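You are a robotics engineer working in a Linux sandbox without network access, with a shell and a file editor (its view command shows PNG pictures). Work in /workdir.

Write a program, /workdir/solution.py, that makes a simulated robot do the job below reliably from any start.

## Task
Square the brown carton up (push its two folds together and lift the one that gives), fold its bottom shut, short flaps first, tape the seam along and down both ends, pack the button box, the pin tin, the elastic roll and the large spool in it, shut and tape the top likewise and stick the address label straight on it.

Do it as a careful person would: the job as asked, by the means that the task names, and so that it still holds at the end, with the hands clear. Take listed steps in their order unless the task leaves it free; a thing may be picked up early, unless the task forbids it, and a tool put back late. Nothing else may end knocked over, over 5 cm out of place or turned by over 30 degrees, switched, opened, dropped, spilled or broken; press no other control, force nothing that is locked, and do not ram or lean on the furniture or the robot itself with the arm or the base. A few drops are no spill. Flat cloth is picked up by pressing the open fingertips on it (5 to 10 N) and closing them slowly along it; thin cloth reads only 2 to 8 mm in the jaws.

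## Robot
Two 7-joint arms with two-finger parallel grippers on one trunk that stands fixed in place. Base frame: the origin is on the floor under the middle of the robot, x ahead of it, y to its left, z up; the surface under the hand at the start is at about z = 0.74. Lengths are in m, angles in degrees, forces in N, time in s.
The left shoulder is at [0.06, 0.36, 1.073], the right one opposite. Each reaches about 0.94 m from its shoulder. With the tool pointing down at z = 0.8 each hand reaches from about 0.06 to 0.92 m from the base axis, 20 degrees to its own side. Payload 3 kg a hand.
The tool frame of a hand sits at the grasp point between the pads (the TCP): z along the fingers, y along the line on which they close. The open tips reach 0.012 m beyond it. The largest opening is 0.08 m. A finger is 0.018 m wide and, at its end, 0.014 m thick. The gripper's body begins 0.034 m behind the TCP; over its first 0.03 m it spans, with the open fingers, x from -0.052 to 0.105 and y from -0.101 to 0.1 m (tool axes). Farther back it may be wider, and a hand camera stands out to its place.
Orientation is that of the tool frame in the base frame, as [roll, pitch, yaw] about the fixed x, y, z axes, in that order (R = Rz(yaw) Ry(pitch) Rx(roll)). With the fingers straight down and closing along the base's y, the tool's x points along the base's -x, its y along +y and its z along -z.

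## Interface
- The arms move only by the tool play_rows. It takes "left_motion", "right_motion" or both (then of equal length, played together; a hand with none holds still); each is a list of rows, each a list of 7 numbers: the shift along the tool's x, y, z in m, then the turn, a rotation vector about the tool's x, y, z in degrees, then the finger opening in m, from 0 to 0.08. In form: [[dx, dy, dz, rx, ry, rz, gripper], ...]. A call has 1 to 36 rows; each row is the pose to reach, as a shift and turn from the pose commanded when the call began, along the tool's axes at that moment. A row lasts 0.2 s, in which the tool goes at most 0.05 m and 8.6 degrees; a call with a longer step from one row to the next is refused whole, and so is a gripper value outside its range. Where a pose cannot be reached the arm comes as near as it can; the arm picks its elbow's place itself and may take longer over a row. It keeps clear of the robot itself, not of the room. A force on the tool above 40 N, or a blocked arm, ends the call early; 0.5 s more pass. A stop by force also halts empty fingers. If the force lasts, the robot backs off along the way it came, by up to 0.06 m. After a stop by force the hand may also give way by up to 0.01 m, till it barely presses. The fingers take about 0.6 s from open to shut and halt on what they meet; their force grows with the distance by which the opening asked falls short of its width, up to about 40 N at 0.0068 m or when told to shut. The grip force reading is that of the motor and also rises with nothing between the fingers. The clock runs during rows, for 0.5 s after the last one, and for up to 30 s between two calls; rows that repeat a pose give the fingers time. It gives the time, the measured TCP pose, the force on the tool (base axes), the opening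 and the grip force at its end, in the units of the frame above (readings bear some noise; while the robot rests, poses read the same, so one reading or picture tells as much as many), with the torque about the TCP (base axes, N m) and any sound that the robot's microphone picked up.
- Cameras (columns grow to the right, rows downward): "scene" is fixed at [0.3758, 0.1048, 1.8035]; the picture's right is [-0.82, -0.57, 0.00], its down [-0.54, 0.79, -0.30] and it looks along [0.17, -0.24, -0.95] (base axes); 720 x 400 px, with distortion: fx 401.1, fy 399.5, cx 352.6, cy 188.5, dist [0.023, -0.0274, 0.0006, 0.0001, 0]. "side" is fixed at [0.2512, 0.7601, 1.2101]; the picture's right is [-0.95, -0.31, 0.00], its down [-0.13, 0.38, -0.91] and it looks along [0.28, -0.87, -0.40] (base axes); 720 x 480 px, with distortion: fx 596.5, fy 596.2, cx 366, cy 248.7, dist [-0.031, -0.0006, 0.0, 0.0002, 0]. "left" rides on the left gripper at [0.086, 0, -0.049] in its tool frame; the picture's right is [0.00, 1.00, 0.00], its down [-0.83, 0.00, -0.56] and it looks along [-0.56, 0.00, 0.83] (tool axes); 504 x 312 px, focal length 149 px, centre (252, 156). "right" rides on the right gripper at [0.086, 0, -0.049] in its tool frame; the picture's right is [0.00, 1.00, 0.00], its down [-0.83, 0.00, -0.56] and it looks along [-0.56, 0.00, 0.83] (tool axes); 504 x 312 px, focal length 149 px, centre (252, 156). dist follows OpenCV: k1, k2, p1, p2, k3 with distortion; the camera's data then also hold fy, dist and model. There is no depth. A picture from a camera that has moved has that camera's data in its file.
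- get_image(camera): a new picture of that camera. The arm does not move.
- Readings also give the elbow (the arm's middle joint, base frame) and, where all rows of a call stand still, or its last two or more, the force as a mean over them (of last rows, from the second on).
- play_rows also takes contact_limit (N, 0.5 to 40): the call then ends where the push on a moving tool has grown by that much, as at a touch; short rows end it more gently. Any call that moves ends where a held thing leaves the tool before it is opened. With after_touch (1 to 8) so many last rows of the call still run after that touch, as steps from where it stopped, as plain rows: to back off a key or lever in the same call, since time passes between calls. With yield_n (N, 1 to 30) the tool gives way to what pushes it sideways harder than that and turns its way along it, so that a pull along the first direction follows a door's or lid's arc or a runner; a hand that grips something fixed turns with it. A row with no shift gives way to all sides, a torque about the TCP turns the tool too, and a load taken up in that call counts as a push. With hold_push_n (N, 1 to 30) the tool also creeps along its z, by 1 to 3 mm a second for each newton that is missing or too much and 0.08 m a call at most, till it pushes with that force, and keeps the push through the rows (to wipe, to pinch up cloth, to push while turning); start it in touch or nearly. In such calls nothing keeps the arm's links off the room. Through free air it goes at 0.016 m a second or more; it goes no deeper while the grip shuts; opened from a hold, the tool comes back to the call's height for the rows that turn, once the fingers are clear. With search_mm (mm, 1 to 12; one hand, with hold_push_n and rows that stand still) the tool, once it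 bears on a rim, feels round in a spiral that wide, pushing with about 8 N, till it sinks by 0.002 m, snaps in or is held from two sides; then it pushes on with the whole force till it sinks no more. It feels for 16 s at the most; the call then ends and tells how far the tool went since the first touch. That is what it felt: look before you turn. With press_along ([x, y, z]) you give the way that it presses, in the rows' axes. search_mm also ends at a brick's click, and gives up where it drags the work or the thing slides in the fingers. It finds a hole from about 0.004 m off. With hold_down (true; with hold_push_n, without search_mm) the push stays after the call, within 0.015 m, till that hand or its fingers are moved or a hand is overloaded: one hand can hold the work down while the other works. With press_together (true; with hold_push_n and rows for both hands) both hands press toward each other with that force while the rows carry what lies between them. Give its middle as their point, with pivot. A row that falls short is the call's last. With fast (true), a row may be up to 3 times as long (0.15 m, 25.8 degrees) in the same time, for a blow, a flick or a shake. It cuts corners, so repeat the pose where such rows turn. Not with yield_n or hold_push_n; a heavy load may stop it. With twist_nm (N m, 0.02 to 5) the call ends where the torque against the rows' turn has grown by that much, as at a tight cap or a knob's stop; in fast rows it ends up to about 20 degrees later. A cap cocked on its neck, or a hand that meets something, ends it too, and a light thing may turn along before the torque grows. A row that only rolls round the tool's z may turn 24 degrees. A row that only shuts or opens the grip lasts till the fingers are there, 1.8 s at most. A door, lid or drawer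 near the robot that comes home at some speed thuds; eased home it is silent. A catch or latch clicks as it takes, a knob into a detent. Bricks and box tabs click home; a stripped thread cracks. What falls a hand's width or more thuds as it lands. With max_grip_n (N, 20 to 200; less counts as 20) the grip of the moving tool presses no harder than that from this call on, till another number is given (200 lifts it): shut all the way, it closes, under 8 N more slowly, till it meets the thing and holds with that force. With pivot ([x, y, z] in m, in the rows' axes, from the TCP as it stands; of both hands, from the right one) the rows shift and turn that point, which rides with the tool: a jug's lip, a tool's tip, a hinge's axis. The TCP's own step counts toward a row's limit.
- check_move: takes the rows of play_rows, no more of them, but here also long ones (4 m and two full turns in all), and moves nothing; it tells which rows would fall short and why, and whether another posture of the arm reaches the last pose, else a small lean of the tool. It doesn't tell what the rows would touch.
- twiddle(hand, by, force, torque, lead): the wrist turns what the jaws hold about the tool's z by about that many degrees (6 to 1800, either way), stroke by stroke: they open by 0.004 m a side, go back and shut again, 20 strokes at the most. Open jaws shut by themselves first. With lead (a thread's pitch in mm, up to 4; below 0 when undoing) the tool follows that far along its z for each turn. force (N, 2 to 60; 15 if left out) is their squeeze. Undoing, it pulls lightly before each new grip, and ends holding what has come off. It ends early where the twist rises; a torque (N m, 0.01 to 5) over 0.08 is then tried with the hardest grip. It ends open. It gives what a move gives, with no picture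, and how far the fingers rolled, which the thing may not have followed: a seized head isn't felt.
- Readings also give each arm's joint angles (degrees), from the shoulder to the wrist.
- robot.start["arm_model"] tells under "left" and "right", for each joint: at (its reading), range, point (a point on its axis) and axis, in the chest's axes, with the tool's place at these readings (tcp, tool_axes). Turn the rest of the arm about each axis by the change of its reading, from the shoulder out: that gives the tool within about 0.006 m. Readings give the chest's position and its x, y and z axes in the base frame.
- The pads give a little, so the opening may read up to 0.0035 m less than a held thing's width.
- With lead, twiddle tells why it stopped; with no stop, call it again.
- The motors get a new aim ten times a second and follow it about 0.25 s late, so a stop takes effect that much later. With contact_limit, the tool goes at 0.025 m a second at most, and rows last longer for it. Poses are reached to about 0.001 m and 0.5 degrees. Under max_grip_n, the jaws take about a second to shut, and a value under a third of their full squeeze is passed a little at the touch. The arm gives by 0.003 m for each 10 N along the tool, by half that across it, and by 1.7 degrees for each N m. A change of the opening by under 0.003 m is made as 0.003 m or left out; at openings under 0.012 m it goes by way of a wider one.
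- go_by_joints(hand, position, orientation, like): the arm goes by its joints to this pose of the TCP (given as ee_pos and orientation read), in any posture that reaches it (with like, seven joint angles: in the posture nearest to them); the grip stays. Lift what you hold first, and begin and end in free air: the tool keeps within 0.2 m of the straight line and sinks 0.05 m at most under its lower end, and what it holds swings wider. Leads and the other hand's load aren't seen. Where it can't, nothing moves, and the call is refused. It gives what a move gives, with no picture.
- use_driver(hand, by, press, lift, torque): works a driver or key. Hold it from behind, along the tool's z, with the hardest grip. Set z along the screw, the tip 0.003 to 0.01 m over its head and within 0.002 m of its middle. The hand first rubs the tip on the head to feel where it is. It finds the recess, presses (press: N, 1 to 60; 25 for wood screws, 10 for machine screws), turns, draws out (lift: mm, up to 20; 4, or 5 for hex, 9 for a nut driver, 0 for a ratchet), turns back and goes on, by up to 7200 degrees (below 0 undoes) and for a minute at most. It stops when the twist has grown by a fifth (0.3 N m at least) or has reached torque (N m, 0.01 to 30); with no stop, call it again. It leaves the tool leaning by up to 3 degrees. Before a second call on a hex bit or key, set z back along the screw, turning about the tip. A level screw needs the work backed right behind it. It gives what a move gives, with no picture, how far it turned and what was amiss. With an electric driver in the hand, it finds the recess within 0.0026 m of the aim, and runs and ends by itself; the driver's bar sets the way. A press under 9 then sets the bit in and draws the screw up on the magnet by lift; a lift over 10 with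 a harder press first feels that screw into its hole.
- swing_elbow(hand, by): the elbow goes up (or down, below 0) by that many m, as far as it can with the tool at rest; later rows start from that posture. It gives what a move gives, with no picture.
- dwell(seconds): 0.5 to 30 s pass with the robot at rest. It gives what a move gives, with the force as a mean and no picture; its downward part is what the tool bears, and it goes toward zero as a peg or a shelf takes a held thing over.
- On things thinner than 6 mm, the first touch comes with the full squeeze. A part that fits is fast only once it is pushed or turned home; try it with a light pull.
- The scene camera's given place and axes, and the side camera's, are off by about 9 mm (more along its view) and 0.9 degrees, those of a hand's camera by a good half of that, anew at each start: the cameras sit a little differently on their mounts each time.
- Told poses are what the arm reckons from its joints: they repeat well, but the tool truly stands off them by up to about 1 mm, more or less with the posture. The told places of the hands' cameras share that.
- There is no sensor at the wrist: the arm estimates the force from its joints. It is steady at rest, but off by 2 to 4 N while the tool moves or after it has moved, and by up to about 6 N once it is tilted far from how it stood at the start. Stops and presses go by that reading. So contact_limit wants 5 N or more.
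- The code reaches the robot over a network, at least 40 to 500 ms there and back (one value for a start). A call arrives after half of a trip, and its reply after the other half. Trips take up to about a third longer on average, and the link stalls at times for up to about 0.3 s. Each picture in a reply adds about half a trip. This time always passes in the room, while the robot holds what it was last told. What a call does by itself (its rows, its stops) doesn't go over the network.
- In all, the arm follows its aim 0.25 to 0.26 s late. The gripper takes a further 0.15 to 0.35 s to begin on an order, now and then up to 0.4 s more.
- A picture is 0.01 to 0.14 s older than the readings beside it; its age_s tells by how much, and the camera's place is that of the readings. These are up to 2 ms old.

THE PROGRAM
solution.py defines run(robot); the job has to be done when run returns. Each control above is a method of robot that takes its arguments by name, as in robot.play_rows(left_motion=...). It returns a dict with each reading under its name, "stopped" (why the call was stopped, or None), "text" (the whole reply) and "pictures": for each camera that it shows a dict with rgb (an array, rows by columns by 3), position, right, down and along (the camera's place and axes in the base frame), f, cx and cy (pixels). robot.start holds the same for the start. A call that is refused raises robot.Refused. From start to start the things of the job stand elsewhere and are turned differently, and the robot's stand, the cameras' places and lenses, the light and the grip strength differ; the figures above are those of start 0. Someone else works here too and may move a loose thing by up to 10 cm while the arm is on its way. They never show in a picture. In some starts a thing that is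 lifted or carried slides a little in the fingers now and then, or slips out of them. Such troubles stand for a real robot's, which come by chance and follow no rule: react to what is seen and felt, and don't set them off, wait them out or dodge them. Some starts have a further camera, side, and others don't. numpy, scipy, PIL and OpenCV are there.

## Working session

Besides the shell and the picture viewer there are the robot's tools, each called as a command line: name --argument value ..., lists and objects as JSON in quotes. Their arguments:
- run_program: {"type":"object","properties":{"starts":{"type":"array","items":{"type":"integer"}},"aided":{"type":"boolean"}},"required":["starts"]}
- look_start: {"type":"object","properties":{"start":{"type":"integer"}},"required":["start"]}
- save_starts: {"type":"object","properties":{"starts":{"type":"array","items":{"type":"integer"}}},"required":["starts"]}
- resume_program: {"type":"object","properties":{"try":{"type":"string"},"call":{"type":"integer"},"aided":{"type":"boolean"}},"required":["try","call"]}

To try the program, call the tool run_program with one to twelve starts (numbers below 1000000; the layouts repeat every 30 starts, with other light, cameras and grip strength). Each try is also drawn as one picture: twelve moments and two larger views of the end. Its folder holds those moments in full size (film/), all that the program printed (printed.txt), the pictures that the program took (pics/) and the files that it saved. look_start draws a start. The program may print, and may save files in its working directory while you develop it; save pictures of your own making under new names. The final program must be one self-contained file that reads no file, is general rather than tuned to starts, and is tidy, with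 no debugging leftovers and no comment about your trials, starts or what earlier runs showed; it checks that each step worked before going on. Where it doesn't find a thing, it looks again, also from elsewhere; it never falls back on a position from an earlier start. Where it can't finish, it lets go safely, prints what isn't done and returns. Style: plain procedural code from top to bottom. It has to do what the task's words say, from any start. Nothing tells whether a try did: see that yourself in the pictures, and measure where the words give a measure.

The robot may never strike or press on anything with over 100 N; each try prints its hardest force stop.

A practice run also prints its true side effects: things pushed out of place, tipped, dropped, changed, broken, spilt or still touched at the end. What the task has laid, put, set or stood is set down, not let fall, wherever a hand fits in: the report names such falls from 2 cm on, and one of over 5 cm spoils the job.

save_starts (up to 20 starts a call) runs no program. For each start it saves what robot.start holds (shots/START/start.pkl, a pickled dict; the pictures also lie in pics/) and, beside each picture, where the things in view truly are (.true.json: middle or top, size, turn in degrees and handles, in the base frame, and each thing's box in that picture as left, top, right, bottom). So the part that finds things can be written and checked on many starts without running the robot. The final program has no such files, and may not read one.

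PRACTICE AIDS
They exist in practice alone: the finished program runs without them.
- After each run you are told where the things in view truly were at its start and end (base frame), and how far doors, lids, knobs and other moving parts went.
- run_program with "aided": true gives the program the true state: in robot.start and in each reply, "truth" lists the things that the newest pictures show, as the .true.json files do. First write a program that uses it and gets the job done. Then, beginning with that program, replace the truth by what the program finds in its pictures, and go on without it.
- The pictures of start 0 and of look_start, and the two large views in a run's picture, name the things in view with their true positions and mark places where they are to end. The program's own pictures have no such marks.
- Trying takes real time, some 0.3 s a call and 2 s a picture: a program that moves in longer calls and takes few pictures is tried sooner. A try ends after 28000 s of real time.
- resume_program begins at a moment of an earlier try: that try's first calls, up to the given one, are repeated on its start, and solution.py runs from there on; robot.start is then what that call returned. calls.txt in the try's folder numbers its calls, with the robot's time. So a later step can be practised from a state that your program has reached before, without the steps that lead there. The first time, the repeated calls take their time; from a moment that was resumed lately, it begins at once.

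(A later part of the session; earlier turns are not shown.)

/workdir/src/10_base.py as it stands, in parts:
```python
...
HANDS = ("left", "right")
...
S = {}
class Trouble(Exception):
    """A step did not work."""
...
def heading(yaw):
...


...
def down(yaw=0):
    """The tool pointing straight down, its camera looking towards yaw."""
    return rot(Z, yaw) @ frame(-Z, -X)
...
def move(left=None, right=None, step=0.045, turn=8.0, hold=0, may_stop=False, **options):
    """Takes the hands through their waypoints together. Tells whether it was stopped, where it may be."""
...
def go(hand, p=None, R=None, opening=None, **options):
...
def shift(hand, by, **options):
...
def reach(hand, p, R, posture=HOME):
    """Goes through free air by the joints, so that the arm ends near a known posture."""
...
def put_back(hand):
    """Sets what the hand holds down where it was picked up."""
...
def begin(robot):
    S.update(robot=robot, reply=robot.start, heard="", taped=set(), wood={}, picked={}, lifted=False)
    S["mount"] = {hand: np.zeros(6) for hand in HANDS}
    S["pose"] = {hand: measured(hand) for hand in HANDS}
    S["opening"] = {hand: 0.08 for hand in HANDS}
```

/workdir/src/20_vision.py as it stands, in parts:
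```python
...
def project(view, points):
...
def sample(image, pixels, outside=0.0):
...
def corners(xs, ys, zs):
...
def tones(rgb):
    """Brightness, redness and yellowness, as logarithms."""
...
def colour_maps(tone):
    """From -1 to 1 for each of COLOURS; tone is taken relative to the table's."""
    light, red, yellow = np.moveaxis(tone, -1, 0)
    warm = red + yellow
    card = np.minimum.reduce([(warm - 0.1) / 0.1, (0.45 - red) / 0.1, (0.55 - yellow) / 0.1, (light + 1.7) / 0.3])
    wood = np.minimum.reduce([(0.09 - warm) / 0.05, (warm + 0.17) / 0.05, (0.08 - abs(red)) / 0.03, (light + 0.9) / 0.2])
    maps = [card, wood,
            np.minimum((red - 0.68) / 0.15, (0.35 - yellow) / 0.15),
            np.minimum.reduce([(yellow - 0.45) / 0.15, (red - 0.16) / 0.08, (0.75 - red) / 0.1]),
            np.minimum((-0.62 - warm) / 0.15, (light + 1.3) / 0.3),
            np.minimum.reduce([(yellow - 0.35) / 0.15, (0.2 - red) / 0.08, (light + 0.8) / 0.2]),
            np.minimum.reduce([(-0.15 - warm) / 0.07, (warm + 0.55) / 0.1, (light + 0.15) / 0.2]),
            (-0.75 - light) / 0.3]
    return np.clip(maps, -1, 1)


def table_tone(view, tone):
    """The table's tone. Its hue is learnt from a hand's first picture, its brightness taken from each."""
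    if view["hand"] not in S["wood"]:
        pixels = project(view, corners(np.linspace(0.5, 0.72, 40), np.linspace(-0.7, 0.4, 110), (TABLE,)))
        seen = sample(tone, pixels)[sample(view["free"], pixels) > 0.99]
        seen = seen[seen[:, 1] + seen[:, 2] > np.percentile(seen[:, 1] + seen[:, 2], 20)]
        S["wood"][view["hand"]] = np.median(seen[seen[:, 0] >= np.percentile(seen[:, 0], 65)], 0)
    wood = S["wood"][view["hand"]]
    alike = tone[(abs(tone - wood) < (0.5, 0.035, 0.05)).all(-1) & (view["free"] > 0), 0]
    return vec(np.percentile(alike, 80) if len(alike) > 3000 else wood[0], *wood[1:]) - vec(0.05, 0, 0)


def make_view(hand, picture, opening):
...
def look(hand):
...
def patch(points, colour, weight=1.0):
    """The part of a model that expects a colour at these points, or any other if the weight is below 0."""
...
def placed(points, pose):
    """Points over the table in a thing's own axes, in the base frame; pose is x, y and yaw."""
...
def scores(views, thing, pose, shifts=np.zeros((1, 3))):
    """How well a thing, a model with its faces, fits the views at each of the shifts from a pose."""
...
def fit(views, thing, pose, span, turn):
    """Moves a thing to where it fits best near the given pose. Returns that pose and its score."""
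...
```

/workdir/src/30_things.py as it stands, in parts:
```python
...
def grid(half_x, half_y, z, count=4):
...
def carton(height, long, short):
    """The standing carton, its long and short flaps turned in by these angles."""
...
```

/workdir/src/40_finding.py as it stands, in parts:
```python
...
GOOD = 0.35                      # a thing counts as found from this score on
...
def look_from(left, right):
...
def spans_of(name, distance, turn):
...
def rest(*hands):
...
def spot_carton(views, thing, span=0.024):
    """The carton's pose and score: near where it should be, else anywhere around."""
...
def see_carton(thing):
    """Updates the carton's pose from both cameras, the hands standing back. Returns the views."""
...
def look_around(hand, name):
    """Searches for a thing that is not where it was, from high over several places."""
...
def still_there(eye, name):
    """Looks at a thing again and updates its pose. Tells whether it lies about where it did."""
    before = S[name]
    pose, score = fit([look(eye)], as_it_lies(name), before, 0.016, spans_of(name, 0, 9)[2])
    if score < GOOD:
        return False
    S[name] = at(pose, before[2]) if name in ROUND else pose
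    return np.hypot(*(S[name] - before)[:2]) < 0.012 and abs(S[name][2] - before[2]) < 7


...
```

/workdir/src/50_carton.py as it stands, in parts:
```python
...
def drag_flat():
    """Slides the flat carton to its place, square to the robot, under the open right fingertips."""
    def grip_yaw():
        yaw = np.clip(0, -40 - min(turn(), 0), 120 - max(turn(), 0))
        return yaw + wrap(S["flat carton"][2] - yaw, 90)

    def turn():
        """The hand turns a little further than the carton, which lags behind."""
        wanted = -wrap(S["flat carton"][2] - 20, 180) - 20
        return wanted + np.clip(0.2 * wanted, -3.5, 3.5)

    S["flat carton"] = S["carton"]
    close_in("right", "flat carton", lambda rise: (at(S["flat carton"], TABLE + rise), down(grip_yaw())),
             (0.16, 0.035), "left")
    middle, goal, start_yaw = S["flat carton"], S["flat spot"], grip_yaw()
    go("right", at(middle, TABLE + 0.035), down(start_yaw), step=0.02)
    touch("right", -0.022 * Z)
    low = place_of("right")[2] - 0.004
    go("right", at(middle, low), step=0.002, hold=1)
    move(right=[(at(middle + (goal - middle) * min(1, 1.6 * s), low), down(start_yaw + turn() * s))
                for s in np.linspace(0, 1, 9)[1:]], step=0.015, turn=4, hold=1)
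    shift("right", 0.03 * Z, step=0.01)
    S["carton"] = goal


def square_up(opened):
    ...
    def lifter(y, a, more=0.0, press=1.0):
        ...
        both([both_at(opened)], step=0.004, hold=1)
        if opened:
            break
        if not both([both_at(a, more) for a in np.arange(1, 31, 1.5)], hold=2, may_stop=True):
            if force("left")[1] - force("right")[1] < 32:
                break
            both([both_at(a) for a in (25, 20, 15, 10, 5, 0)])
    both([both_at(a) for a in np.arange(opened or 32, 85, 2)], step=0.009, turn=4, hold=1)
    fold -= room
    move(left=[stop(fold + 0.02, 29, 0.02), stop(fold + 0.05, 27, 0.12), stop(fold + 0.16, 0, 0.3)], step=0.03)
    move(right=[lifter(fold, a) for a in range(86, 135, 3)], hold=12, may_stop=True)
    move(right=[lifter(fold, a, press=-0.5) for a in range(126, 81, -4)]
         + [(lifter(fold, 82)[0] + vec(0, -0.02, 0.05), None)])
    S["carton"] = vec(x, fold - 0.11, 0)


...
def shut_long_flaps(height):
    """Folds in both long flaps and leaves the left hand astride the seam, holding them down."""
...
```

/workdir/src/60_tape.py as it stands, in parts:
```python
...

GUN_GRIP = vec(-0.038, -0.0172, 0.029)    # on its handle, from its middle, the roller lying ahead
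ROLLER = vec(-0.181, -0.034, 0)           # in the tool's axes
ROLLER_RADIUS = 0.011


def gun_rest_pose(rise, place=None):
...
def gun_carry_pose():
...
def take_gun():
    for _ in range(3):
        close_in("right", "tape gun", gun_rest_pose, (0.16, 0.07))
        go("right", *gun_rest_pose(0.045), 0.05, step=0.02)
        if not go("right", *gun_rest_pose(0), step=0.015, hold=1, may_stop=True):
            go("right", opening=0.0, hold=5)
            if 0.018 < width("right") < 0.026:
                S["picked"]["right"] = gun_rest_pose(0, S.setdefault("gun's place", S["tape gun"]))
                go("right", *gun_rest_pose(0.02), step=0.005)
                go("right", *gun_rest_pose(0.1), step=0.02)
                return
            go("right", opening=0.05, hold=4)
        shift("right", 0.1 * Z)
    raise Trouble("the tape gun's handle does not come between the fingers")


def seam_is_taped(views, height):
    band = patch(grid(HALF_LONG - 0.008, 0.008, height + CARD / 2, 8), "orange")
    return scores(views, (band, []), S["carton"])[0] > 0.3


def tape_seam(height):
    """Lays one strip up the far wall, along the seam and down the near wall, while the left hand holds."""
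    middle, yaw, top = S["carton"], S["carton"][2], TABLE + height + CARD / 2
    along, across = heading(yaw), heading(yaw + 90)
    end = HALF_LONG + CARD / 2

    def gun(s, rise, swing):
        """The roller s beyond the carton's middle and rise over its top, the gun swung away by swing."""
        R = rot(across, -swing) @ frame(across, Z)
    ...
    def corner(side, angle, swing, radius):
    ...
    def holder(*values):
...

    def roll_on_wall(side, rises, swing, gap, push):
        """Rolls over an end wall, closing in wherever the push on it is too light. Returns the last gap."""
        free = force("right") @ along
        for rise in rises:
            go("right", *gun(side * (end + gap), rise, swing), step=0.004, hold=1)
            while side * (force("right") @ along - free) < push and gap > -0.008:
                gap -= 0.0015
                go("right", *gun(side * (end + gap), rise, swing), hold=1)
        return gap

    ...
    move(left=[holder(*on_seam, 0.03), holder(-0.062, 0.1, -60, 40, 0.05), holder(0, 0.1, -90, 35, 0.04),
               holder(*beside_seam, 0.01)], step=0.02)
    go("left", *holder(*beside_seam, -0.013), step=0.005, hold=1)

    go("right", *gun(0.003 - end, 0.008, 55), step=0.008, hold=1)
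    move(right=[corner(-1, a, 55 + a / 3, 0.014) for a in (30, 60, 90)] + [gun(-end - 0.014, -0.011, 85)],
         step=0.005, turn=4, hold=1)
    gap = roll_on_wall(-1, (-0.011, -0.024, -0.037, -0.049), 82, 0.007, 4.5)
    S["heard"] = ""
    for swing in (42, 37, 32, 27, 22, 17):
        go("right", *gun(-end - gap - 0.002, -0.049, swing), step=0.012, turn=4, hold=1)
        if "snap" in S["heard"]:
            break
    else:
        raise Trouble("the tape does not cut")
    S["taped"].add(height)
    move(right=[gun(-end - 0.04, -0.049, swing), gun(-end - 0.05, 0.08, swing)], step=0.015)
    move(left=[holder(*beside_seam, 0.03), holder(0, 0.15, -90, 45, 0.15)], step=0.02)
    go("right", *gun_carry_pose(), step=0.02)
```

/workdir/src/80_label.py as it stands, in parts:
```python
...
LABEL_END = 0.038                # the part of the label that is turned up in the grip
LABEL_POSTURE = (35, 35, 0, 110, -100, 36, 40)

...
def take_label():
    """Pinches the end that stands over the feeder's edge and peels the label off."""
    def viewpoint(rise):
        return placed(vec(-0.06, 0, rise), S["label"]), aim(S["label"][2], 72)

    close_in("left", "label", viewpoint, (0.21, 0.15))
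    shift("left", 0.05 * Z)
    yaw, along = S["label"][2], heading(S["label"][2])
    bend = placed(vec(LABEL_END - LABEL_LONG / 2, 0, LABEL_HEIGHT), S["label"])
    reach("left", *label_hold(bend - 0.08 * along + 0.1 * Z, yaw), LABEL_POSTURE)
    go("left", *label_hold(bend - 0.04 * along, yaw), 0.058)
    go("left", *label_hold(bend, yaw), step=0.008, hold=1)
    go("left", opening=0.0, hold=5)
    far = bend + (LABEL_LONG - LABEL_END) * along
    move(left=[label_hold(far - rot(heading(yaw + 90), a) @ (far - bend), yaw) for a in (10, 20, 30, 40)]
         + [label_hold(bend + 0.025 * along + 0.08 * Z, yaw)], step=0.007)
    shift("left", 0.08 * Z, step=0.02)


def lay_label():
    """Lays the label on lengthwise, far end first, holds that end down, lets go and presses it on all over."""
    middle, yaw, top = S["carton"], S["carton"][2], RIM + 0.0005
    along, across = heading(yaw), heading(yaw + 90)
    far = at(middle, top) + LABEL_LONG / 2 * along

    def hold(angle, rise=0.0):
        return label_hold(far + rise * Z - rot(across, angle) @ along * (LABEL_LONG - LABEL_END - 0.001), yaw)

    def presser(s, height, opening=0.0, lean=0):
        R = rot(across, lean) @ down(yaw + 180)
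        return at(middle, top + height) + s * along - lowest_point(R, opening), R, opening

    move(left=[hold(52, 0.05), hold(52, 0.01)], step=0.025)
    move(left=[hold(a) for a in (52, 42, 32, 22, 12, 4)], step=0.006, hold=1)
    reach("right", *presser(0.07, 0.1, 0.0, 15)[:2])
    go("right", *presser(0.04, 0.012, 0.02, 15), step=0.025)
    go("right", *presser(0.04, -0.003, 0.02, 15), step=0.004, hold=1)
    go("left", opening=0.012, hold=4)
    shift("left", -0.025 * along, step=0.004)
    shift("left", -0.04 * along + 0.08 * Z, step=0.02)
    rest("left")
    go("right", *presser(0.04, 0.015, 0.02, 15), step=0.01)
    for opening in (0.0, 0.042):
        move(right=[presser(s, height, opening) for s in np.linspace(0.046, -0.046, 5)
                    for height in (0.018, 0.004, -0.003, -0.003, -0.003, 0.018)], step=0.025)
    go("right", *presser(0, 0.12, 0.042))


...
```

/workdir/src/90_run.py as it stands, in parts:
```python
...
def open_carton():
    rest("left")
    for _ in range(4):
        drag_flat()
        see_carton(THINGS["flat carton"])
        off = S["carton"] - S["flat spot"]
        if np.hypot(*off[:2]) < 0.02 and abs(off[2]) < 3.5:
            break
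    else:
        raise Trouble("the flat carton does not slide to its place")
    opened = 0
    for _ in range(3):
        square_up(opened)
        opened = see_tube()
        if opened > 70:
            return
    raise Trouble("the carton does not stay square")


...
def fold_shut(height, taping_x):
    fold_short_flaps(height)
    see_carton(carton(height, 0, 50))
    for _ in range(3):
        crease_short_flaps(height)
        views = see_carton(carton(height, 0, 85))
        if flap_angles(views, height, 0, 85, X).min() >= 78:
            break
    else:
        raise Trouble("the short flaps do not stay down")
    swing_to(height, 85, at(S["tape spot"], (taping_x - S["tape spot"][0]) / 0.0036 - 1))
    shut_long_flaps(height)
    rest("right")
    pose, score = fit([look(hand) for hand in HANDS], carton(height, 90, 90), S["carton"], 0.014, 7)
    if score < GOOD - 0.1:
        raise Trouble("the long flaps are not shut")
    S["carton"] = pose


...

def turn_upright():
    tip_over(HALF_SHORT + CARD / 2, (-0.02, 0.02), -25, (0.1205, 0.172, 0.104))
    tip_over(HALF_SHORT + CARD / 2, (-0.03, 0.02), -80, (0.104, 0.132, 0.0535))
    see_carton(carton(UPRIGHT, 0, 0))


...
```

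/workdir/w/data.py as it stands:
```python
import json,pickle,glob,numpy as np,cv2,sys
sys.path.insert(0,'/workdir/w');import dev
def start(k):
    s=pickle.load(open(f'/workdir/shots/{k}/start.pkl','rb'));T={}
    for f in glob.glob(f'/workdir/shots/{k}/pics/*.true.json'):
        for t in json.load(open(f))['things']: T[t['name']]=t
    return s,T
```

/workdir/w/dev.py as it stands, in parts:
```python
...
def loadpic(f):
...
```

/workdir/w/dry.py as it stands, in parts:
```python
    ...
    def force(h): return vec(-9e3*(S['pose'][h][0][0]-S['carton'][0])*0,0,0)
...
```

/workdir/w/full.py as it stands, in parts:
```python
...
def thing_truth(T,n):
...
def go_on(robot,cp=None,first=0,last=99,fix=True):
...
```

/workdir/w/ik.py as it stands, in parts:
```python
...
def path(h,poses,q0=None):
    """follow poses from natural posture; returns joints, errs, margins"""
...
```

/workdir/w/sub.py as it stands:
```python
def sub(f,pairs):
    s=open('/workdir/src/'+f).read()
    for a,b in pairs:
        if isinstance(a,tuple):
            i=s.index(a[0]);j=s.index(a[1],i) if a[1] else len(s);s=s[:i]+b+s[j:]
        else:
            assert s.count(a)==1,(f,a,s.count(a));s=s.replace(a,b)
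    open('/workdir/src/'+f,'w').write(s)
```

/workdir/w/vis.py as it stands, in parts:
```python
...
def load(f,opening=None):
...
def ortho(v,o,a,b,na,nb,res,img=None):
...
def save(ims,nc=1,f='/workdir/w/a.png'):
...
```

```bash
cd /workdir/w; cat > t1.py <<'E'
from vis import *
import full,os
seen=set()
for run in sorted(glob.glob('/workdir/runs/*'))[::-1]:
    fs=sorted(glob.glob(run+'/p0[01]*look_from.pkl'))[:6];k=run.split('start')[1]
    if len(fs)<6 or k in seen: continue
    seen.add(k);S['wood']={};out=[]
    for f in fs[:2]:
        d=dev.loadpic(f);S['mount']={h:np.zeros(6) for h in HANDS};v=make_view(d['hand'],d['pic'],0.08);T=dev.loadpic(fs[-1])['truth']
        p=full.thing_truth(T,'flat carton');tone=tones(cv2.GaussianBlur(v['rgb'],(0,0),0.8))
        px=project(v,placed(grid(0.1,0.15,0.008,15),p));c=np.median(sample(tone,px)[sample(v['free'],px)>0.99],0)
        px=project(v,placed(rim(0.145,0.195,0,25),p));t=np.median(sample(tone,px)[sample(v['free'],px)>0.99],0)
        px=project(v,corners(np.linspace(0.5,0.72,40),np.linspace(-0.7,0.4,110),(TABLE,)));s=sample(tone,px)[sample(v['free'],px)>0.99]
        s=s[s[:,0]>np.percentile(s[:,0],75)-0.35];w=s[:,1]+s[:,2]
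        lo,hi=np.percentile(w,(12,55));e=np.median(s[(w>lo)&(w<hi)],0)
        out.append('%s c-t%s c-e%s c-old%s'%(v['hand'][0],*[(100*(c-x)).round().astype(int) for x in(t,e,S['wood'][v['hand']])]))
    print(k,*out)
E
python t1.py
```

```text
7 l c-t[-20   7   8] c-e[-14   7   9] c-old[-15   7   9] r c-t[-20   7   8] c-e[-15   8   9] c-old[-17   7   8]
6 l c-t[-39   9   7] c-e[-43   9   8] c-old[-46   9   7] r c-t[-35   9   8] c-e[-43   9   8] c-old[-47   9   8]
28 l c-t[-26   7   9] c-e[-28   8   9] c-old[-27   7   9] r c-t[-25   7   9] c-e[-29   7   9] c-old[-29   7   8]
21 l c-t[-24   7   9] c-e[-25   8  10] c-old[-25   7   9] r c-t[-27   8   9] c-e[-23   7   9] c-old[-23   7   9]
20 l c-t[-35   9   8] c-e[-41   9   8] c-old[-41   9   7] r c-t[-33   9   8] c-e[-37   9   8] c-old[-39   9   7]
16 l c-t[-25   8   8] c-e[-10   7   7] c-old[-5  4  3] r c-t[-25   7  10] c-e[-6  7  8] c-old[-5  6  5]
1 l c-t[-26   7   9] c-e[-20   8   8] c-old[-20   7   7] r c-t[-27   8   9] c-e[-21   8   9] c-old[-21   8   8]
0 l c-t[-27   8   7] c-e[-21   8   7] c-old[-18   8   5] r c-t[-25   9   8] c-e[-17   8   7] c-old[-17   8   6]
2 l c-t[-24   8   8] c-e[-21   8   8] c-old[-20   7   7] r c-t[-22   8   9] c-e[-19   8   9] c-old[-22   8   8]
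17 l c-t[-15   9  10] c-e[-2  9 10] c-old[-6  7  6] r c-t[-16   8  10] c-e[-3  9  9] c-old[-8  8  7]
```

```bash
cd /workdir/runs; for k in 6 0 1 20 21 28 7; do echo == $k; grep -E "square_up" 084_start$k/log.txt | tail -6 | head -$([ $k = 6 ] && echo 6 || echo 3) | tail -$([ $k = 6 ] && echo 3 || echo 1) | sed -E 's/ j\[[^]]*\]//g; s/ e[0-9.]+ / /g; s/ w[0-9.]+//g' | cut -c1-330; done
```

```text
== 6
#35 t=63 square_up:901 L[ 0.397 -0.086 0.752] F[0 8 0] R[ 0.397 -0.427 0.816] F[ -1 -10 2]  C[0.398,-0.195,0.742] -90/0 Wb=152 Wl=28 Wr=28
#36 t=71 square_up:905 L[ 0.396 -0.187 0.761] F[ 1 10 -4] R[ 0.398 -0.428 0.892] F[ -2 -15 29]  C[0.398,-0.302,0.748] -90/4 Wb=94 Wl=86 Wr=86
#37 t=72 square_up:907 L[ 0.398 -0.18 0.768] F[2 2 3] !! stopped in row 2 (right hand): the force on the tool passed its limit at 40 N (the readings are from after the stop); the commanded pose is now the measured one C[0.398,-0.293,0.742] -90/0 Wb=103 Wl=77 Wr=77
== 0
#37 t=72 square_up:905 L[ 0.499 -0.032 0.762] F[-1 8 -2] R[ 0.501 -0.271 0.893] F[ -6 -12 25]  C[0.5,-0.147,0.749] -89/4 Wb=94 Wl=86
== 1
#36 t=72 square_up:905 L[ 0.595 -0.126 0.762] F[ 0 8 -2] R[ 0.596 -0.368 0.893] F[ -1 -10 23]  C[0.59,-0.241,0.748] -90/4 Wb=95 Wl=85 Wr=85
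== 20
#37 t=71 square_up:905 L[ 0.402 -0.163 0.761] F[-2 13 -2] R[ 0.403 -0.402 0.893] F[ -4 -14 31]  C[0.402,-0.277,0.749] -90/4 Wb=94 Wl=86
== 21
#37 t=80 square_up:905 L[ 0.503 -0.248 0.759] F[ 1 8 -1] R[ 0.504 -0.49 0.893] F[ -4 -10 24]  C[0.509,-0.363,0.748] -90/4 Wb=96 Wl=84
== 28
#37 t=78 square_up:905 L[ 0.394 -0.087 0.761] F[ 0 12 -6] R[ 0.396 -0.328 0.892] F[ -6 -11 34]  C[0.397,-0.201,0.749] -89/4 Wb=95 Wl=85
== 7
#64 t=127 square_up:905 L[ 0.594 -0.239 0.761] F[-2 8 -3] R[ 0.594 -0.481 0.893] F[-2 -7 19]  C[0.604,-0.354,0.748] -90/4 Wb=96 Wl=84
```

```bash
cd /workdir/runs; for k in 0 1 20 21 28 7; do grep -E "square_up" 084_start$k/log.txt | tail -3 | sed -E 's/ j\[[^]]*\]//g; s/ e[0-9.]+ / /g; s/ w[0-9.]+//g; s/#[0-9]+ t=[0-9]+ square_up//; s/the force on the tool.*measured one//' | cut -c1-130 | tr '\n' ' '; echo; done
```

```text
:907 L[0.499 0.121 1.054] F[-1 0 1]  C[0.5,-0.146,0.742] -89/0 Wb=98 Wl=82 :908 R[ 0.501 -0.16 0.852] F[ 0 -2 1]  C[0.5,-0.147,0.742] -89/0 Wb=46 Wl=134 :909 R[ 0.5 -0.293 0.935] F[-1 -2 0]  C[0.499,-0.144,0.742] -90/0 Wb=96 Wl=84 
:907 L[0.595 0.025 1.052] F[0 1 0]  C[0.59,-0.24,0.742] -90/0 Wb=98 Wl=82 Wr=82 :908 R[ 0.594 -0.254 0.851] F[1 2 2]  C[0.588,-0.242,0.742] -90/0 Wb=45 Wl=135 Wr=135 :909 R[ 0.594 -0.39 0.934] F[ 1 0 -2]  C[0.588,-0.242,0.742] -90/0 Wb=98 Wl=82 Wr=82 
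:907 L[ 0.402 -0.012 1.053] F[-2 -1 -1]  C[0.402,-0.273,0.742] -90/0 Wb=98 Wl=82 :908 R[ 0.402 -0.291 0.85 ] F[-1 -1 3]  C[0.402,-0.278,0.742] -90/0 Wb=45 Wl=135 :909 R[ 0.402 -0.425 0.935] F[-2 -1 -1]  C[0.401,-0.276,0.742] -90/0 Wb=96 Wl=84 
:907 L[ 0.503 -0.097 1.053] F[1 1 2]  C[0.51,-0.362,0.742] -90/0 Wb=98 Wl=82 :908 R[ 0.503 -0.378 0.851] F[-3 0 5]  C[0.508,-0.365,0.742] -90/0 Wb=45 Wl=135 :909 R[ 0.503 -0.512 0.935] F[-1 -2 1]  C[0.508,-0.364,0.742] -90/0 Wb=95 Wl=85 
:907 L[0.394 0.063 1.054] F[ 1 1 -1]  C[0.397,-0.2,0.742] -89/0 Wb=99 Wl=81 :908 R[ 0.396 -0.219 0.85 ] F[0 1 8]  C[0.398,-0.206,0.742] -89/0 Wb=45 Wl=135 :909 R[ 0.395 -0.352 0.933] F[0 1 2]  C[0.398,-0.206,0.742] -89/0 Wb=98 Wl=82 
:907 L[ 0.594 -0.087 1.053] F[ 1 0 -1]  C[0.604,-0.353,0.742] -90/0 Wb=98 Wl=82 :908 R[ 0.594 -0.367 0.851] F[1 2 3]  C[0.603,-0.355,0.742] -90/0 Wb=45 Wl=135 :909 R[ 0.594 -0.502 0.934] F[ 0 3 -2]  C[0.603,-0.354,0.742] -90/0 Wb=95 Wl=85 
```

```bash
cd /workdir/w; cat > e.py <<'E'
from sub import sub
sub('20_vision.py',[
("(warm - 0.1) / 0.1,","(warm - 0.085) / 0.09,"),
("(warm + 0.55) / 0.1, (light + 0.15) / 0.2]","(warm + 0.55) / 0.1, (light + 0.45) / 0.3]"),
(('        seen = seen[seen[:, 1] + seen[:, 2] > np.perc','    wood = S["wood"]'),'''        seen = seen[seen[:, 0] > np.percentile(seen[:, 0], 75) - 0.35]
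        by_warmth = seen[np.argsort(seen[:, 1] + seen[:, 2])]
        S["wood"][view["hand"]] = np.median(by_warmth[len(seen) // 8:len(seen) * 5 // 9], 0)
''')])
sub('40_finding.py',[('''spans_of(name, 0, 9)[2])
    if score < GOOD:''','''spans_of(name, 0, 9)[2])
    if score < GOOD - 0.07:''')])
sub('50_carton.py',[
('''    move(right=[(at(middle + (goal - middle) * min(1, 1.6 * s), low), down(start_yaw + turn() * s))
                for s in np.linspace(0, 1, 9)[1:]], step=0.015, turn=4, hold=1)''',
'''    move(right=[(at(middle + (goal - middle) * min(1, 1.4 * s) + 0.022 * np.sin(np.pi * s) * X, low),
                 down(start_yaw + turn() * s)) for s in np.linspace(0, 1, 11)[1:]], step=0.015, turn=4, hold=1)'''),
('''    fold -= room
''','''    fold -= room
    press = np.interp(force("right")[2], (19, 35), (1, 0.4))
    move(right=lifter(fold, 84, press=press))
'''),
("move(right=[lifter(fold, a) for a in range(86, 135, 3)]","move(right=[lifter(fold, a, press=press) for a in range(86, 135, 3)]")])
sub('60_tape.py',[
("vec(-0.038, -0.0172, 0.029)","vec(-0.041, -0.0172, 0.029)"),
(("def seam_is_taped","def tape_seam"),'''def seam_is_taped(views, height):
    pieces = [grid(0.012, 0.008, height + CARD / 2) + s * X for s in np.linspace(-0.08, 0.08, 5)]
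    return all(scores(views, (patch(piece, "orange"), []), S["carton"])[0] > 0.1 for piece in pieces)


'''),
(('    def roll_on_wall','    S["heard"] = ""'),'''    def roll(poses, normal, gap, last_gap, step):
        """Rolls through poses, functions of the roller's gap, closing in wherever its push is too light."""
        free = force("right") @ normal
        for pose in poses:
            go("right", *pose(gap), step=0.004, hold=1)
            while force("right") @ normal - free < 4.5 and gap > last_gap:
                gap -= step
                go("right", *pose(gap), hold=1)
        return gap

    def roll_on_wall(side, rises, swing, gap):
        poses = [lambda gap, rise=rise: gun(side * (end + gap), rise, swing) for rise in rises]
        return roll(poses, side * along, gap, -0.008, 0.0015)

    on_seam, beside_seam = (-0.062, 0, -47, 40), (0.0, 0.055, -90, 35)
    go("right", *gun_carry_pose(), step=0.02)
    move(right=[gun(0.1, 0.13, 30), gun(end + 0.04, 0.06, -12), gun(end + 0.025, -0.048, -22)], step=0.03)
    gap = roll_on_wall(1, (-0.048, -0.03, -0.008), -30, 0.004)
    move(right=[corner(1, a, -a / 3, np.interp(a, (0, 90), (0.012, gap + 0.003))) for a in (72, 54, 36, 18, 0)],
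         step=0.004, turn=4, hold=1)
    low = roll([lambda gap: gun(end - 0.011, gap, 0)], Z, 0.011, 0.001, 0.001)
    go("right", *gun(0.015, low - 0.0005, 12), step=0.008, hold=1)

    move(left=[holder(*on_seam, 0.03), holder(-0.062, 0.1, -60, 40, 0.05), holder(0, 0.1, -90, 35, 0.04),
               holder(*beside_seam, 0.01)], step=0.02)
    go("left", *holder(*beside_seam, -0.013), step=0.005, hold=1)

    go("right", *gun(0.003 - end, low - 0.003, 55), step=0.008, hold=1)
    move(right=[corner(-1, a, 55 + a / 3, 0.014) for a in (30, 60, 90)] + [gun(-end - 0.014, -0.011, 85)],
         step=0.005, turn=4, hold=1)
    gap = roll_on_wall(-1, (-0.011, -0.024, -0.037, -0.049), 82, 0.007)
'''),
('''    S["taped"].add(height)
''',''),
("ROLLER_RADIUS = 0.011\n","")])
sub('80_label.py',[
("LABEL_POSTURE = (35, 35, 0, 110, -100, 36, 40)","TAKING_POSTURE, LAYING_POSTURE = (20, 30, 10, 120, -115, 36, 45), (56, 38, 0, 98, -80, 40, 32)"),
("yaw), LABEL_POSTURE)","yaw), TAKING_POSTURE)"),
('''    move(left=[hold(52, 0.05), hold(52, 0.01)], step=0.025)
''','''    reach("left", *hold(52, 0.07), LAYING_POSTURE)
    go("left", *hold(52, 0.01), step=0.025)
''')])
E
python e.py; cat > t1.py <<'E'
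from vis import *
fs=sorted(glob.glob('/workdir/runs/084_start7/p*still_there.pkl'))[-2:]
for f in fs:
    v=load(f);print(fit([v],THINGS['large spool'],S['large spool'],0.016,0))
for k,ns,h in ((0,(149,150),BOTTOM_UP),(1,(374,375),UPRIGHT),(28,(367,368),UPRIGHT)):
    vs=[load(f'/workdir/runs/084_start{k}/p{n}_*.pkl') for n in ns]
    pose,sc=spot_carton(vs,carton(h,90,90));S['carton']=pose;print(k,sc,seam_is_taped(vs,h))
E
python t1.py
```

```text
(array([ 0.6848, -0.0511, 89.7077]), np.float64(0.7649652253497731))
(array([ 0.6847, -0.0508, 89.7425]), np.float64(0.4741912922799989))
0 0.49903440775174174 False
1 0.5238807030136031 False
28 0.49583335863842304 True
```

```bash
cd /workdir/w; cat > e.py <<'E'
from sub import sub
sub('90_run.py',[
("    for _ in range(4):\n        drag_flat()","    for _ in range(5):\n        drag_flat()"),
(("    shut_long_flaps(height)\n","def turn_upright"),'''    hold_shut(height)


def hold_shut(height):
    shut_long_flaps(height)
    rest("right")
    pose, score = fit([look(hand) for hand in HANDS], carton(height, 90, 90), S["carton"], 0.014, 7)
    if score < GOOD - 0.1:
        raise Trouble("the long flaps are not shut")
    S["carton"] = pose


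def tape_shut(height):
    for attempt in range(3):
        if attempt:
            hold_shut(height)
        try:
            take_gun()
            tape_seam(height)
            put_back("right")
        except Lost:
            S["picked"].pop("right", None)
            look_around("right", "tape gun")
            take_gun()
            put_back("right")
        if seam_is_taped(see_carton(carton(height, 90, 90)), height):
            return
    raise Trouble("the tape does not cover the seam")


''')])
sub('60_tape.py',[('''                S["picked"]["right"] = gun_rest_pose(0, S.setdefault("gun's place", S["tape gun"]))
''','''                S["tape gun"] = S.setdefault("gun's place", S["tape gun"])
                S["picked"]["right"] = gun_rest_pose(0)
'''),
('''                go("right", *gun_rest_pose(0.02), step=0.005)
                go("right", *gun_rest_pose(0.1), step=0.02)
''','''                shift("right", 0.02 * Z, step=0.005)
                shift("right", 0.08 * Z, step=0.02)
''')])
sub('10_base.py',[("taped=set(), ","")])
sub('90_run.py',[('''        if seam_is_taped(''','''        del S["gun's place"]
        if seam_is_taped(''')])
E
python e.py; cd ..; cat > solution.py <<'E'
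import sys;sys.path.insert(0,'/workdir/w')
import full
def run(robot): full.go_on(robot,cp='084_start28/cp_10.pkl',first=10,fix=False)
E
```

```text
(no output)
```

resume_program --try "084_start28" --call 368 --aided true

```text
start 28: the program ran to its end; ended at 972 s after 31 calls; force stops 0; side effects: button box was let fall 4 cm into its place; pin tin was let fall 4 cm into its place; elastic roll was let fall 4 cm into its place; picture: runs/085_start28/film.png
truly, at the start (base frame, m): brown carton middle [0.474, -0.131, 0.742], turned -70.0 degrees; button box middle [0.396, 0.202, 0.76], turned -87.0 degrees; brown carton inside top [0.432, -0.146, 0.813], turned -70.0 degrees; pin tin middle [0.396, 0.098, 0.758], turned -95.0 degrees; elastic roll middle [0.484, 0.202, 0.76], turned -90.0 degrees; large spool middle [0.484, 0.098, 0.776], turned -90.0 degrees; address label middle [0.609, 0.158, 0.815], turned -123.0 degrees; label feeder middle [0.63, 0.144, 0.777], turned -123.0 degrees; brown carton back top flap middle [0.603, -0.233, 0.751], turned to 0.0 degrees (shut 90.0, open 0.0); grey cardigan middle [0.645, 0.359, 0.768], its own corners (two of the hem, then the upper outer ends) [[0.653, 0.433, 0.743], [0.715, 0.28, 0.743], [0.644, 0.305, 0.745], [0.588, 0.361, 0.742]], the middle of its top edge [0.702, 0.387, 0.742], 16% lying open; brown carton back wall middle [0.522, -0.262, 0.751], turned to 178.0 degrees (shut 90.0, open 0.0); brown carton front top flap middle [0.555, -0.101, 0.742], turned to 0.0 degrees (shut 90.0, open 0.0); notions board middle [0.44, 0.15, 0.744], turned -90.0 degrees; brown carton left top flap middle [0.541, -0.074, 0.748], turned to 0.0 degrees (shut 90.0, open 0.0); carton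 leaflet middle [0.904, -0.214, 0.873], turned -91.0 degrees; brown carton left wall middle [0.464, -0.103, 0.748], turned to 2.0 degrees (shut 90.0, open 0.0)
truly, at the end (base frame, m): brown carton middle [0.514, -0.138, 0.792], turned 16.0 degrees; button box middle [0.588, -0.178, 0.759], turned 18.0 degrees; brown carton inside top [0.534, -0.207, 0.748], turned 16.0 degrees; pin tin middle [0.469, -0.214, 0.757], turned -161.0 degrees; elastic roll middle [0.539, -0.232, 0.755], turned -28.0 degrees; large spool middle [0.524, -0.181, 0.771], turned -73.0 degrees; address label middle [0.54, -0.205, 0.845], turned -74.0 degrees; red tape gun middle [0.498, -0.438, 0.769], turned -5.0 degrees; label feeder middle [0.631, 0.144, 0.777], turned -123.0 degrees; notions board middle [0.44, 0.15, 0.744], turned -90.0 degrees; orange shorts middle [0.625, -0.694, 0.782], its own corners (two of the hem, then the upper outer ends) [[0.577, -0.667, 0.741], [0.612, -0.751, 0.741], [0.663, -0.719, 0.744], [0.662, -0.669, 0.741]], the middle of its top edge [0.699, -0.675, 0.742], 19% lying open; brown carton front top flap middle [0.524, -0.172, 0.843], turned to 90.3 degrees (shut 90.0, open 0.0); brown carton back top flap middle [0.546, -0.241, 0.843], turned to 90.1 degrees (shut 90.0, open 0.0); brown carton back wall middle [0.556, -0.276, 0.792], turned to 90.8 degrees (shut 90.0, open 0.0); brown carton left top flap middle [0.471, -0.225, 0.839], turned to 89.9 degrees (shut 90.0, open 0.0); grey cardigan middle [0.645, 0.359, 0.768], its own corners (two of the hem, then the upper outer ends) [[0.653, 0.433, 0.743], [0.715, 0.28, 0.743], [0.644, 0.305, 0.745], [0.588, 0.361, 0.742]], the middle of its top edge [0.702, 0.387, 0.742], 16% lying open
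truly, parts that move: brown carton back top flap turns from 90 (shut) to 0 (open) degrees: 0 at the start, -158.1 to 90.3 on the way, 90.1 at the end; brown carton back wall turns from 90 (shut) to 0 (open) degrees: 178 at the start, 45 to 178 on the way, 90.8 at the end; brown carton front top flap turns from 90 (shut) to 0 (open) degrees: 0 at the start, -145.2 to 90.3 on the way, 90.3 at the end; brown carton left top flap turns from 90 (shut) to 0 (open) degrees: 0 at the start, 0 to 146.6 on the way, 89.9 at the end; brown carton left wall turns from 90 (shut) to 0 (open) degrees: 2 at the start, 2 to 135 on the way, 89.2 at the end; brown carton back bottom flap turns from 90 (shut) to 0 (open) degrees: 0 at the start, -0.7 to 90.6 on the way, 90 at the end; brown carton front bottom flap turns from 90 (shut) to 0 (open) degrees: 0 at the start, 0 to 90.5 on the way, 90 at the end; brown carton left bottom flap turns from 90 (shut) to 0 (open) degrees: 0 at the start, 0 to 150.4 on the way, 89.7 at the end
cps {11: 399} t=970
```

```bash
cd /workdir/runs/085_start28; grep -E "FIT|!!" log.txt | sed -E 's/ C\[.*//' | cut -c1-200; cd /workdir/w; cat > t1.py <<'E'
from vis import *
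ims=[]
for f in sorted(glob.glob('/workdir/runs/085_start28/p*see_carton.pkl')):
    v=load(f);pose=S['carton'];o=placed(vec(0,0,UPRIGHT+0.002),pose);ims.append(ortho(v,o,heading(pose[2]+90),heading(pose[2]),300,480,0.0007))
save(ims,2)
E
python t1.py
```

```text
   FIT label still_there [  0.607   0.158 -32.894] s=0.62 err=-1.6,0.5,0.1°
   FIT label still_there [  0.607   0.159 -33.009] s=0.63 err=-1.8,0.6,-0.0°
#389 t=938 lay_label:1338 L[ 0.434 -0.239 0.945] F[ 1 -2 -1] w12.3 j[ 69 36 -1 92 -60 64 29] e1.28 !! left hand out of reach, approached as far as the arm can: row 5 (row 5: the arm would meet the oth
#390 t=939 rest:734 L[ 0.434 -0.239 0.945] F[ 2 -2 -1] w12.3 j[ 69 36 -1 92 -60 64 29] e1.28 !! left hand out of reach, approached as far as the arm can: row 1 (row 1: the arm would meet the other arm
   FIT carton spot_carton [ 0.534 -0.207 16.321] s=0.45 err=-0.1,0.1,0.3°
   FIT carton find [ 0.534 -0.207 16.325] s=0.45 err=-0.1,0.1,0.3°
   FIT carton label_is_straight [ 0.539 -0.204 16.268] s=0.78 err=4.8,2.8,0.3°
```

View /workdir/w/a.png

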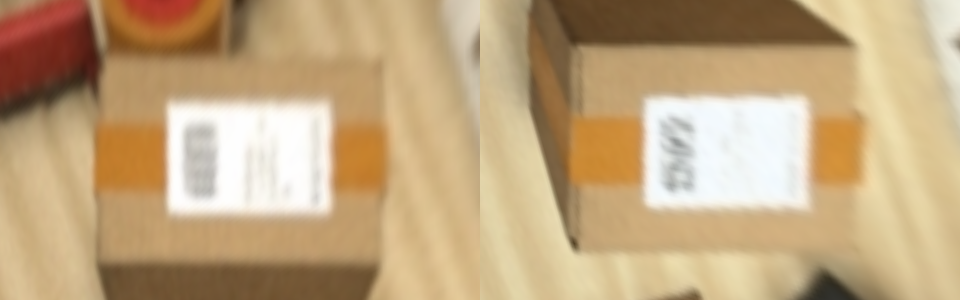

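```bash
cd /workdir/w; cat > e.py <<'E'
from sub import sub
sub('80_label.py',[('''    shift("left", -0.04 * along + 0.08 * Z, step=0.02)
''','''    shift("left", -0.02 * along + 0.025 * Z, step=0.02, may_stop=True)
    shift("left", 0.16 * across + 0.05 * Z, may_stop=True)
''')])
E
python e.py; python dry.py 28 4 2>&1 | cut -c1-200; cd ..; cat > solution.py <<'E'
import sys;sys.path.insert(0,'/workdir/w')
import full
def run(robot): full.go_on(robot,fix=False)
E
```

```text
28 e0.29 f(0.40,-0.18) s(0.46,-0.16) p(0.46,-0.16) t(0.53,-0.20) left 
     2 tip_over r tape gun (-12, (0.5, -0.29, 0.88), 'q', (-0.03, 0.087, -0.081))
4 e0.44 f(0.55,-0.27) s(0.56,-0.26) p(0.53,-0.24) t(0.60,-0.23) left
```

run_program --starts '[32,33,34,35,36,37,39,41,43,46]' --aided true

```text
start 32: the program ran to its end; ended at 912 s after 424 calls; force stops 0; side effects: button box was let fall 4 cm into its place; pin tin was let fall 4 cm into its place; elastic roll was let fall 2 cm into its place; picture: runs/086_start32/film.png
truly, at the start (base frame, m): brown carton middle [0.66, -0.128, 0.742], turned -76.0 degrees; button box middle [0.71, 0.101, 0.76], turned 95.0 degrees; brown carton inside top [0.617, -0.139, 0.813], turned -76.0 degrees; pin tin middle [0.706, 0.205, 0.758], turned 87.0 degrees; elastic roll middle [0.622, 0.098, 0.76], turned 92.0 degrees; large spool middle [0.618, 0.202, 0.776], turned 92.0 degrees; address label middle [0.836, 0.106, 0.815], turned -79.0 degrees; brown carton front bottom flap middle [0.577, -0.149, 0.742], turned to 0.0 degrees (shut 90.0, open 0.0); brown carton back bottom flap middle [0.609, -0.285, 0.751], turned to 0.0 degrees (shut 90.0, open 0.0); brown carton left bottom flap middle [0.573, -0.118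, 0.748], turned to 0.0 degrees (shut 90.0, open 0.0); brown carton left wall middle [0.653, -0.099, 0.748], turned to 2.0 degrees (shut 90.0, open 0.0); brown carton back wall middle [0.693, -0.264, 0.751], turned to 178.0 degrees (shut 90.0, open 0.0); notions board middle [0.664, 0.151, 0.744], turned 92.0 degrees; brown carton left top flap middle [0.734, -0.08, 0.748], turned to 0.0 degrees (shut 90.0, open 0.0); brown carton front top flap middle [0.744, -0.108, 0.742], turned to 0.0 degrees (shut 90.0, open 0.0); brown carton back top flap middle [0.777, -0.244, 0.751], turned to 0.0 degrees (shut 90.0, open 0.0)
truly, at the end (base frame, m): brown carton middle [0.63, -0.137, 0.792], turned -6.0 degrees; button box middle [0.687, -0.205, 0.759], turned 174.0 degrees; brown carton inside top [0.623, -0.208, 0.748], turned -6.0 degrees; pin tin middle [0.565, -0.187, 0.757], turned -4.0 degrees; elastic roll middle [0.622, -0.228, 0.755], turned 85.0 degrees; large spool middle [0.656, 0.125, 0.768], turned 117.0 degrees; address label middle [0.62, -0.208, 0.845], turned -95.0 degrees; notions board middle [0.664, 0.151, 0.744], turned 92.0 degrees; red tape gun middle [0.725, -0.457, 0.769], turned 13.0 degrees; brown carton back top flap middle [0.621, -0.244, 0.843], turned to 90.2 degrees (shut 90.0, open 0.0); brown carton front top flap middle [0.627, -0.172, 0.843], turned to 90.3 degrees (shut 90.0, open 0.0); brown carton back wall middle [0.618, -0.28, 0.792], turned to 90.7 degrees (shut 90.0, open 0.0); brown carton left top flap middle [0.558, -0.202, 0.839], turned to 90.0 degrees (shut 90.0, open 0.0); orange shorts middle [0.825, -0.694, 0.782], its own corners (two of the hem, then the upper outer ends) [[0.777, -0.667, 0.741], [0.812, -0.751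, 0.741], [0.863, -0.719, 0.744], [0.862, -0.669, 0.741]], the middle of its top edge [0.899, -0.675, 0.742], 19% lying open; brown carton right top flap middle [0.69, -0.215, 0.839], turned to 90.0 degrees (shut 90.0, open 0.0); label feeder middle [0.862, 0.11, 0.777], turned -79.0 degrees
truly, parts that move: brown carton front bottom flap turns from 90 (shut) to 0 (open) degrees: 0 at the start, -0.1 to 90.4 on the way, 90 at the end; brown carton back bottom flap turns from 90 (shut) to 0 (open) degrees: 0 at the start, -0.2 to 90.4 on the way, 90 at the end; brown carton left bottom flap turns from 90 (shut) to 0 (open) degrees: 0 at the start, 0 to 149.1 on the way, 89.7 at the end; brown carton left wall turns from 90 (shut) to 0 (open) degrees: 2 at the start, 2 to 133.4 on the way, 89.3 at the end; brown carton back wall turns from 90 (shut) to 0 (open) degrees: 178 at the start, 46.6 to 178 on the way, 90.7 at the end; brown carton left top flap turns from 90 (shut) to 0 (open) degrees: 0 at the start, 0 to 147.5 on the way, 90 at the end; brown carton front top flap turns from 90 (shut) to 0 (open) degrees: 0 at the start, -151.3 to 90.3 on the way, 90.3 at the end; brown carton back top flap turns from 90 (shut) to 0 (open) degrees: 0 at the start, -149.4 to 90.3 on the way, 90.2 at the end
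cps {1: 15, 2: 45, 3: 58, 4: 107, 5: 155, 6: 176, 7: 263, 8: 297, 9: 346, 10: 392, 11: 424} t=911

start 33: the program ran to its end; ended at 401 s after 189 calls; force stops 0; side effects: np carton back bottom is still touched; np carton front bottom is still touched; picture: runs/086_start33/film.png
truly, at the start (base frame, m): brown carton middle [0.576, -0.046, 0.742], turned -81.0 degrees; button box middle [0.533, 0.181, 0.76], turned 63.0 degrees; brown carton inside top [0.532, -0.052, 0.813], turned -81.0 degrees; pin tin middle [0.586, 0.271, 0.758], turned 55.0 degrees; elastic roll middle [0.458, 0.226, 0.76], turned 60.0 degrees; large spool middle [0.51, 0.315, 0.776], turned 60.0 degrees; address label middle [0.735, 0.158, 0.815], turned -95.0 degrees; notions board middle [0.522, 0.248, 0.744], turned 60.0 degrees; brown carton back wall middle [0.597, -0.184, 0.751], turned to 178.0 degrees (shut 90.0, open 0.0); brown carton back top flap middle [0.682, -0.171, 0.751], turned to 0.0 degrees (shut 90.0, open 0.0); brown carton back bottom flap middle [0.512, -0.197, 0.751], turned to 0.0 degrees (shut 90.0, open 0.0); brown carton left wall middle [0.571, -0.016, 0.748], turned to 2.0 degrees (shut 90.0, open 0.0); brown carton left bottom flap middle [0.49, -0.028, 0.748], turned to 0.0 degrees (shut 90.0, open 0.0); brown carton front top flap middle [0.661, -0.032, 0.742], turned to 0.0 degrees (shut 90.0, open 0.0); brown carton left top flap middle [0.653, -0.003, 0.748], turned to 0.0 degrees (shut 90.0, open 0.0); brown carton front bottom flap middle [0.49, -0.059, 0.742], turned to 0.0 degrees (shut 90.0, open 0.0)
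truly, at the end (base frame, m): brown carton middle [0.578, -0.141, 0.861], turned -175.0 degrees; button box middle [0.533, 0.181, 0.76], turned 63.0 degrees; brown carton inside top [0.584, -0.213, 0.906], turned -175.0 degrees; pin tin middle [0.586, 0.271, 0.758], turned 55.0 degrees; elastic roll middle [0.458, 0.226, 0.76], turned 60.0 degrees; large spool middle [0.51, 0.315, 0.776], turned 60.0 degrees; address label middle [0.735, 0.158, 0.815], turned -95.0 degrees; brown carton right bottom flap middle [0.516, -0.219, 0.908], turned to 89.5 degrees (shut 90.0, open 0.0); brown carton front bottom flap middle [0.581, -0.177, 0.914], turned to 87.4 degrees (shut 90.0, open 0.0); brown carton back bottom flap middle [0.584, -0.249, 0.914], turned to 87.1 degrees (shut 90.0, open 0.0); brown carton right wall middle [0.481, -0.221, 0.861], turned to 88.9 degrees (shut 90.0, open 0.0); brown carton back wall middle [0.587, -0.284, 0.861], turned to 91.1 degrees (shut 90.0, open 0.0); brown carton left bottom flap middle [0.648, -0.207, 0.908], turned to 89.5 degrees (shut 90.0, open 0.0); brown carton right top flap middle [0.481, -0.221, 0.779], turned to -0.0 degrees (shut 90.0, open 0.0); brown carton left wall middle [0.684, -0.205, 0.861], turned to 88.9 degrees (shut 90.0, open 0.0); brown carton front top flap middle [0.578, -0.141, 0.775], turned to -0.4 degrees (shut 90.0, open 0.0)
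truly, parts that move: brown carton back wall turns from 90 (shut) to 0 (open) degrees: 178 at the start, 45.7 to 178 on the way, 91.1 at the end; brown carton back top flap turns from 90 (shut) to 0 (open) degrees: 0 at the start, -0.1 to 7.4 on the way, 2.3 at the end; brown carton back bottom flap turns from 90 (shut) to 0 (open) degrees: 0 at the start, -0.5 to 90.4 on the way, 87.1 at the end; brown carton left wall turns from 90 (shut) to 0 (open) degrees: 2 at the start, 2 to 134.3 on the way, 88.9 at the end; brown carton left bottom flap turns from 90 (shut) to 0 (open) degrees: 0 at the start, 0 to 148.7 on the way, 89.5 at the end; brown carton front top flap turns from 90 (shut) to 0 (open) degrees: 0 at the start, -0.5 to 6.2 on the way, -0.4 at the end; brown carton left top flap turns from 90 (shut) to 0 (open) degrees: 0 at the start, 0 to 0 on the way, 0 at the end; brown carton front bottom flap turns from 90 (shut) to 0 (open) degrees: 0 at the start, -0.1 to 90.4 on the way, 87.4 at the end
TROUBLE in taping its bottom call 187 : the tape gun is not to be seen ['<lambda>:1491', 'tape_shut:1429', 'look_around:815']
cps {1: 15, 2: 46, 3: 59, 4: 109} t=399

start 34: the program ran to its end; ended at 970 s after 432 calls; force stops 0; side effects: pin tin was let fall 4 cm into its place; elastic roll was let fall 2 cm into its place; picture: runs/086_start34/film.png
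truly, at the start (base frame, m): brown carton middle [0.617, -0.205, 0.742], turned -44.0 degrees; button box middle [0.599, 0.01, 0.76], turned 71.0 degrees; brown carton inside top [0.586, -0.237, 0.813], turned -44.0 degrees; pin tin middle [0.638, 0.106, 0.758], turned 63.0 degrees; elastic roll middle [0.518, 0.042, 0.76], turned 68.0 degrees; large spool middle [0.557, 0.139, 0.776], turned 68.0 degrees; address label middle [0.797, -0.028, 0.815], turned -103.0 degrees; notions board middle [0.578, 0.074, 0.744], turned 68.0 degrees; brown carton left bottom flap middle [0.538, -0.243, 0.748], turned to 0.0 degrees (shut 90.0, open 0.0); grey cardigan middle [0.795, 0.209, 0.768], its own corners (two of the hem, then the upper outer ends) [[0.803, 0.283, 0.743], [0.865, 0.13, 0.743], [0.794, 0.155, 0.745], [0.738, 0.211, 0.742]], the middle of its top edge [0.853, 0.237, 0.742], 16% lying open; brown carton front bottom flap middle [0.557, -0.267, 0.742], turned to 0.0 degrees (shut 90.0, open 0.0); brown carton left wall middle [0.596, -0.184, 0.748], turned to 2.0 degrees (shut 90.0, open 0.0); brown carton back bottom flap middle [0.657, -0.364, 0.751], turned to 0.0 degrees (shut 90.0, open 0.0); brown carton left top flap middle [0.653, -0.125, 0.748], turned to 0.0 degrees (shut 90.0, open 0.0); brown carton front top flap middle [0.678, -0.143, 0.742], turned to 0.0 degrees (shut 90.0, open 0.0); label feeder middle [0.822, -0.033, 0.777], turned -103.0 degrees
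truly, at the end (base frame, m): brown carton middle [0.603, -0.156, 0.792], turned -1.0 degrees; button box middle [0.664, -0.218, 0.759], turned 179.0 degrees; brown carton inside top [0.601, -0.227, 0.748], turned -1.0 degrees; pin tin middle [0.539, -0.214, 0.757], turned -2.0 degrees; elastic roll middle [0.6, -0.25, 0.755], turned 67.0 degrees; large spool middle [0.602, -0.202, 0.771], turned 67.0 degrees; address label middle [0.602, -0.228, 0.845], turned -91.0 degrees; red tape gun middle [0.64, -0.611, 0.769], turned 25.0 degrees; notions board middle [0.578, 0.074, 0.744], turned 68.0 degrees; brown carton front top flap middle [0.602, -0.191, 0.843], turned to 90.3 degrees (shut 90.0, open 0.0); brown carton back top flap middle [0.602, -0.264, 0.843], turned to 90.3 degrees (shut 90.0, open 0.0); brown carton back wall middle [0.601, -0.299, 0.792], turned to 90.5 degrees (shut 90.0, open 0.0); grey cardigan middle [0.795, 0.209, 0.768], its own corners (two of the hem, then the upper outer ends) [[0.803, 0.283, 0.743], [0.865, 0.13, 0.743], [0.794, 0.155, 0.745], [0.738, 0.211, 0.742]], the middle of its top edge [0.853, 0.237, 0.742], 16% lying open; brown carton left top flap middle [0.536, -0.226, 0.839], turned to 89.9 degrees (shut 90.0, open 0.0); label feeder middle [0.822, -0.033, 0.777], turned -103.0 degrees; brown carton right top flap middle [0.668, -0.229, 0.839], turned to 89.9 degrees (shut 90.0, open 0.0)
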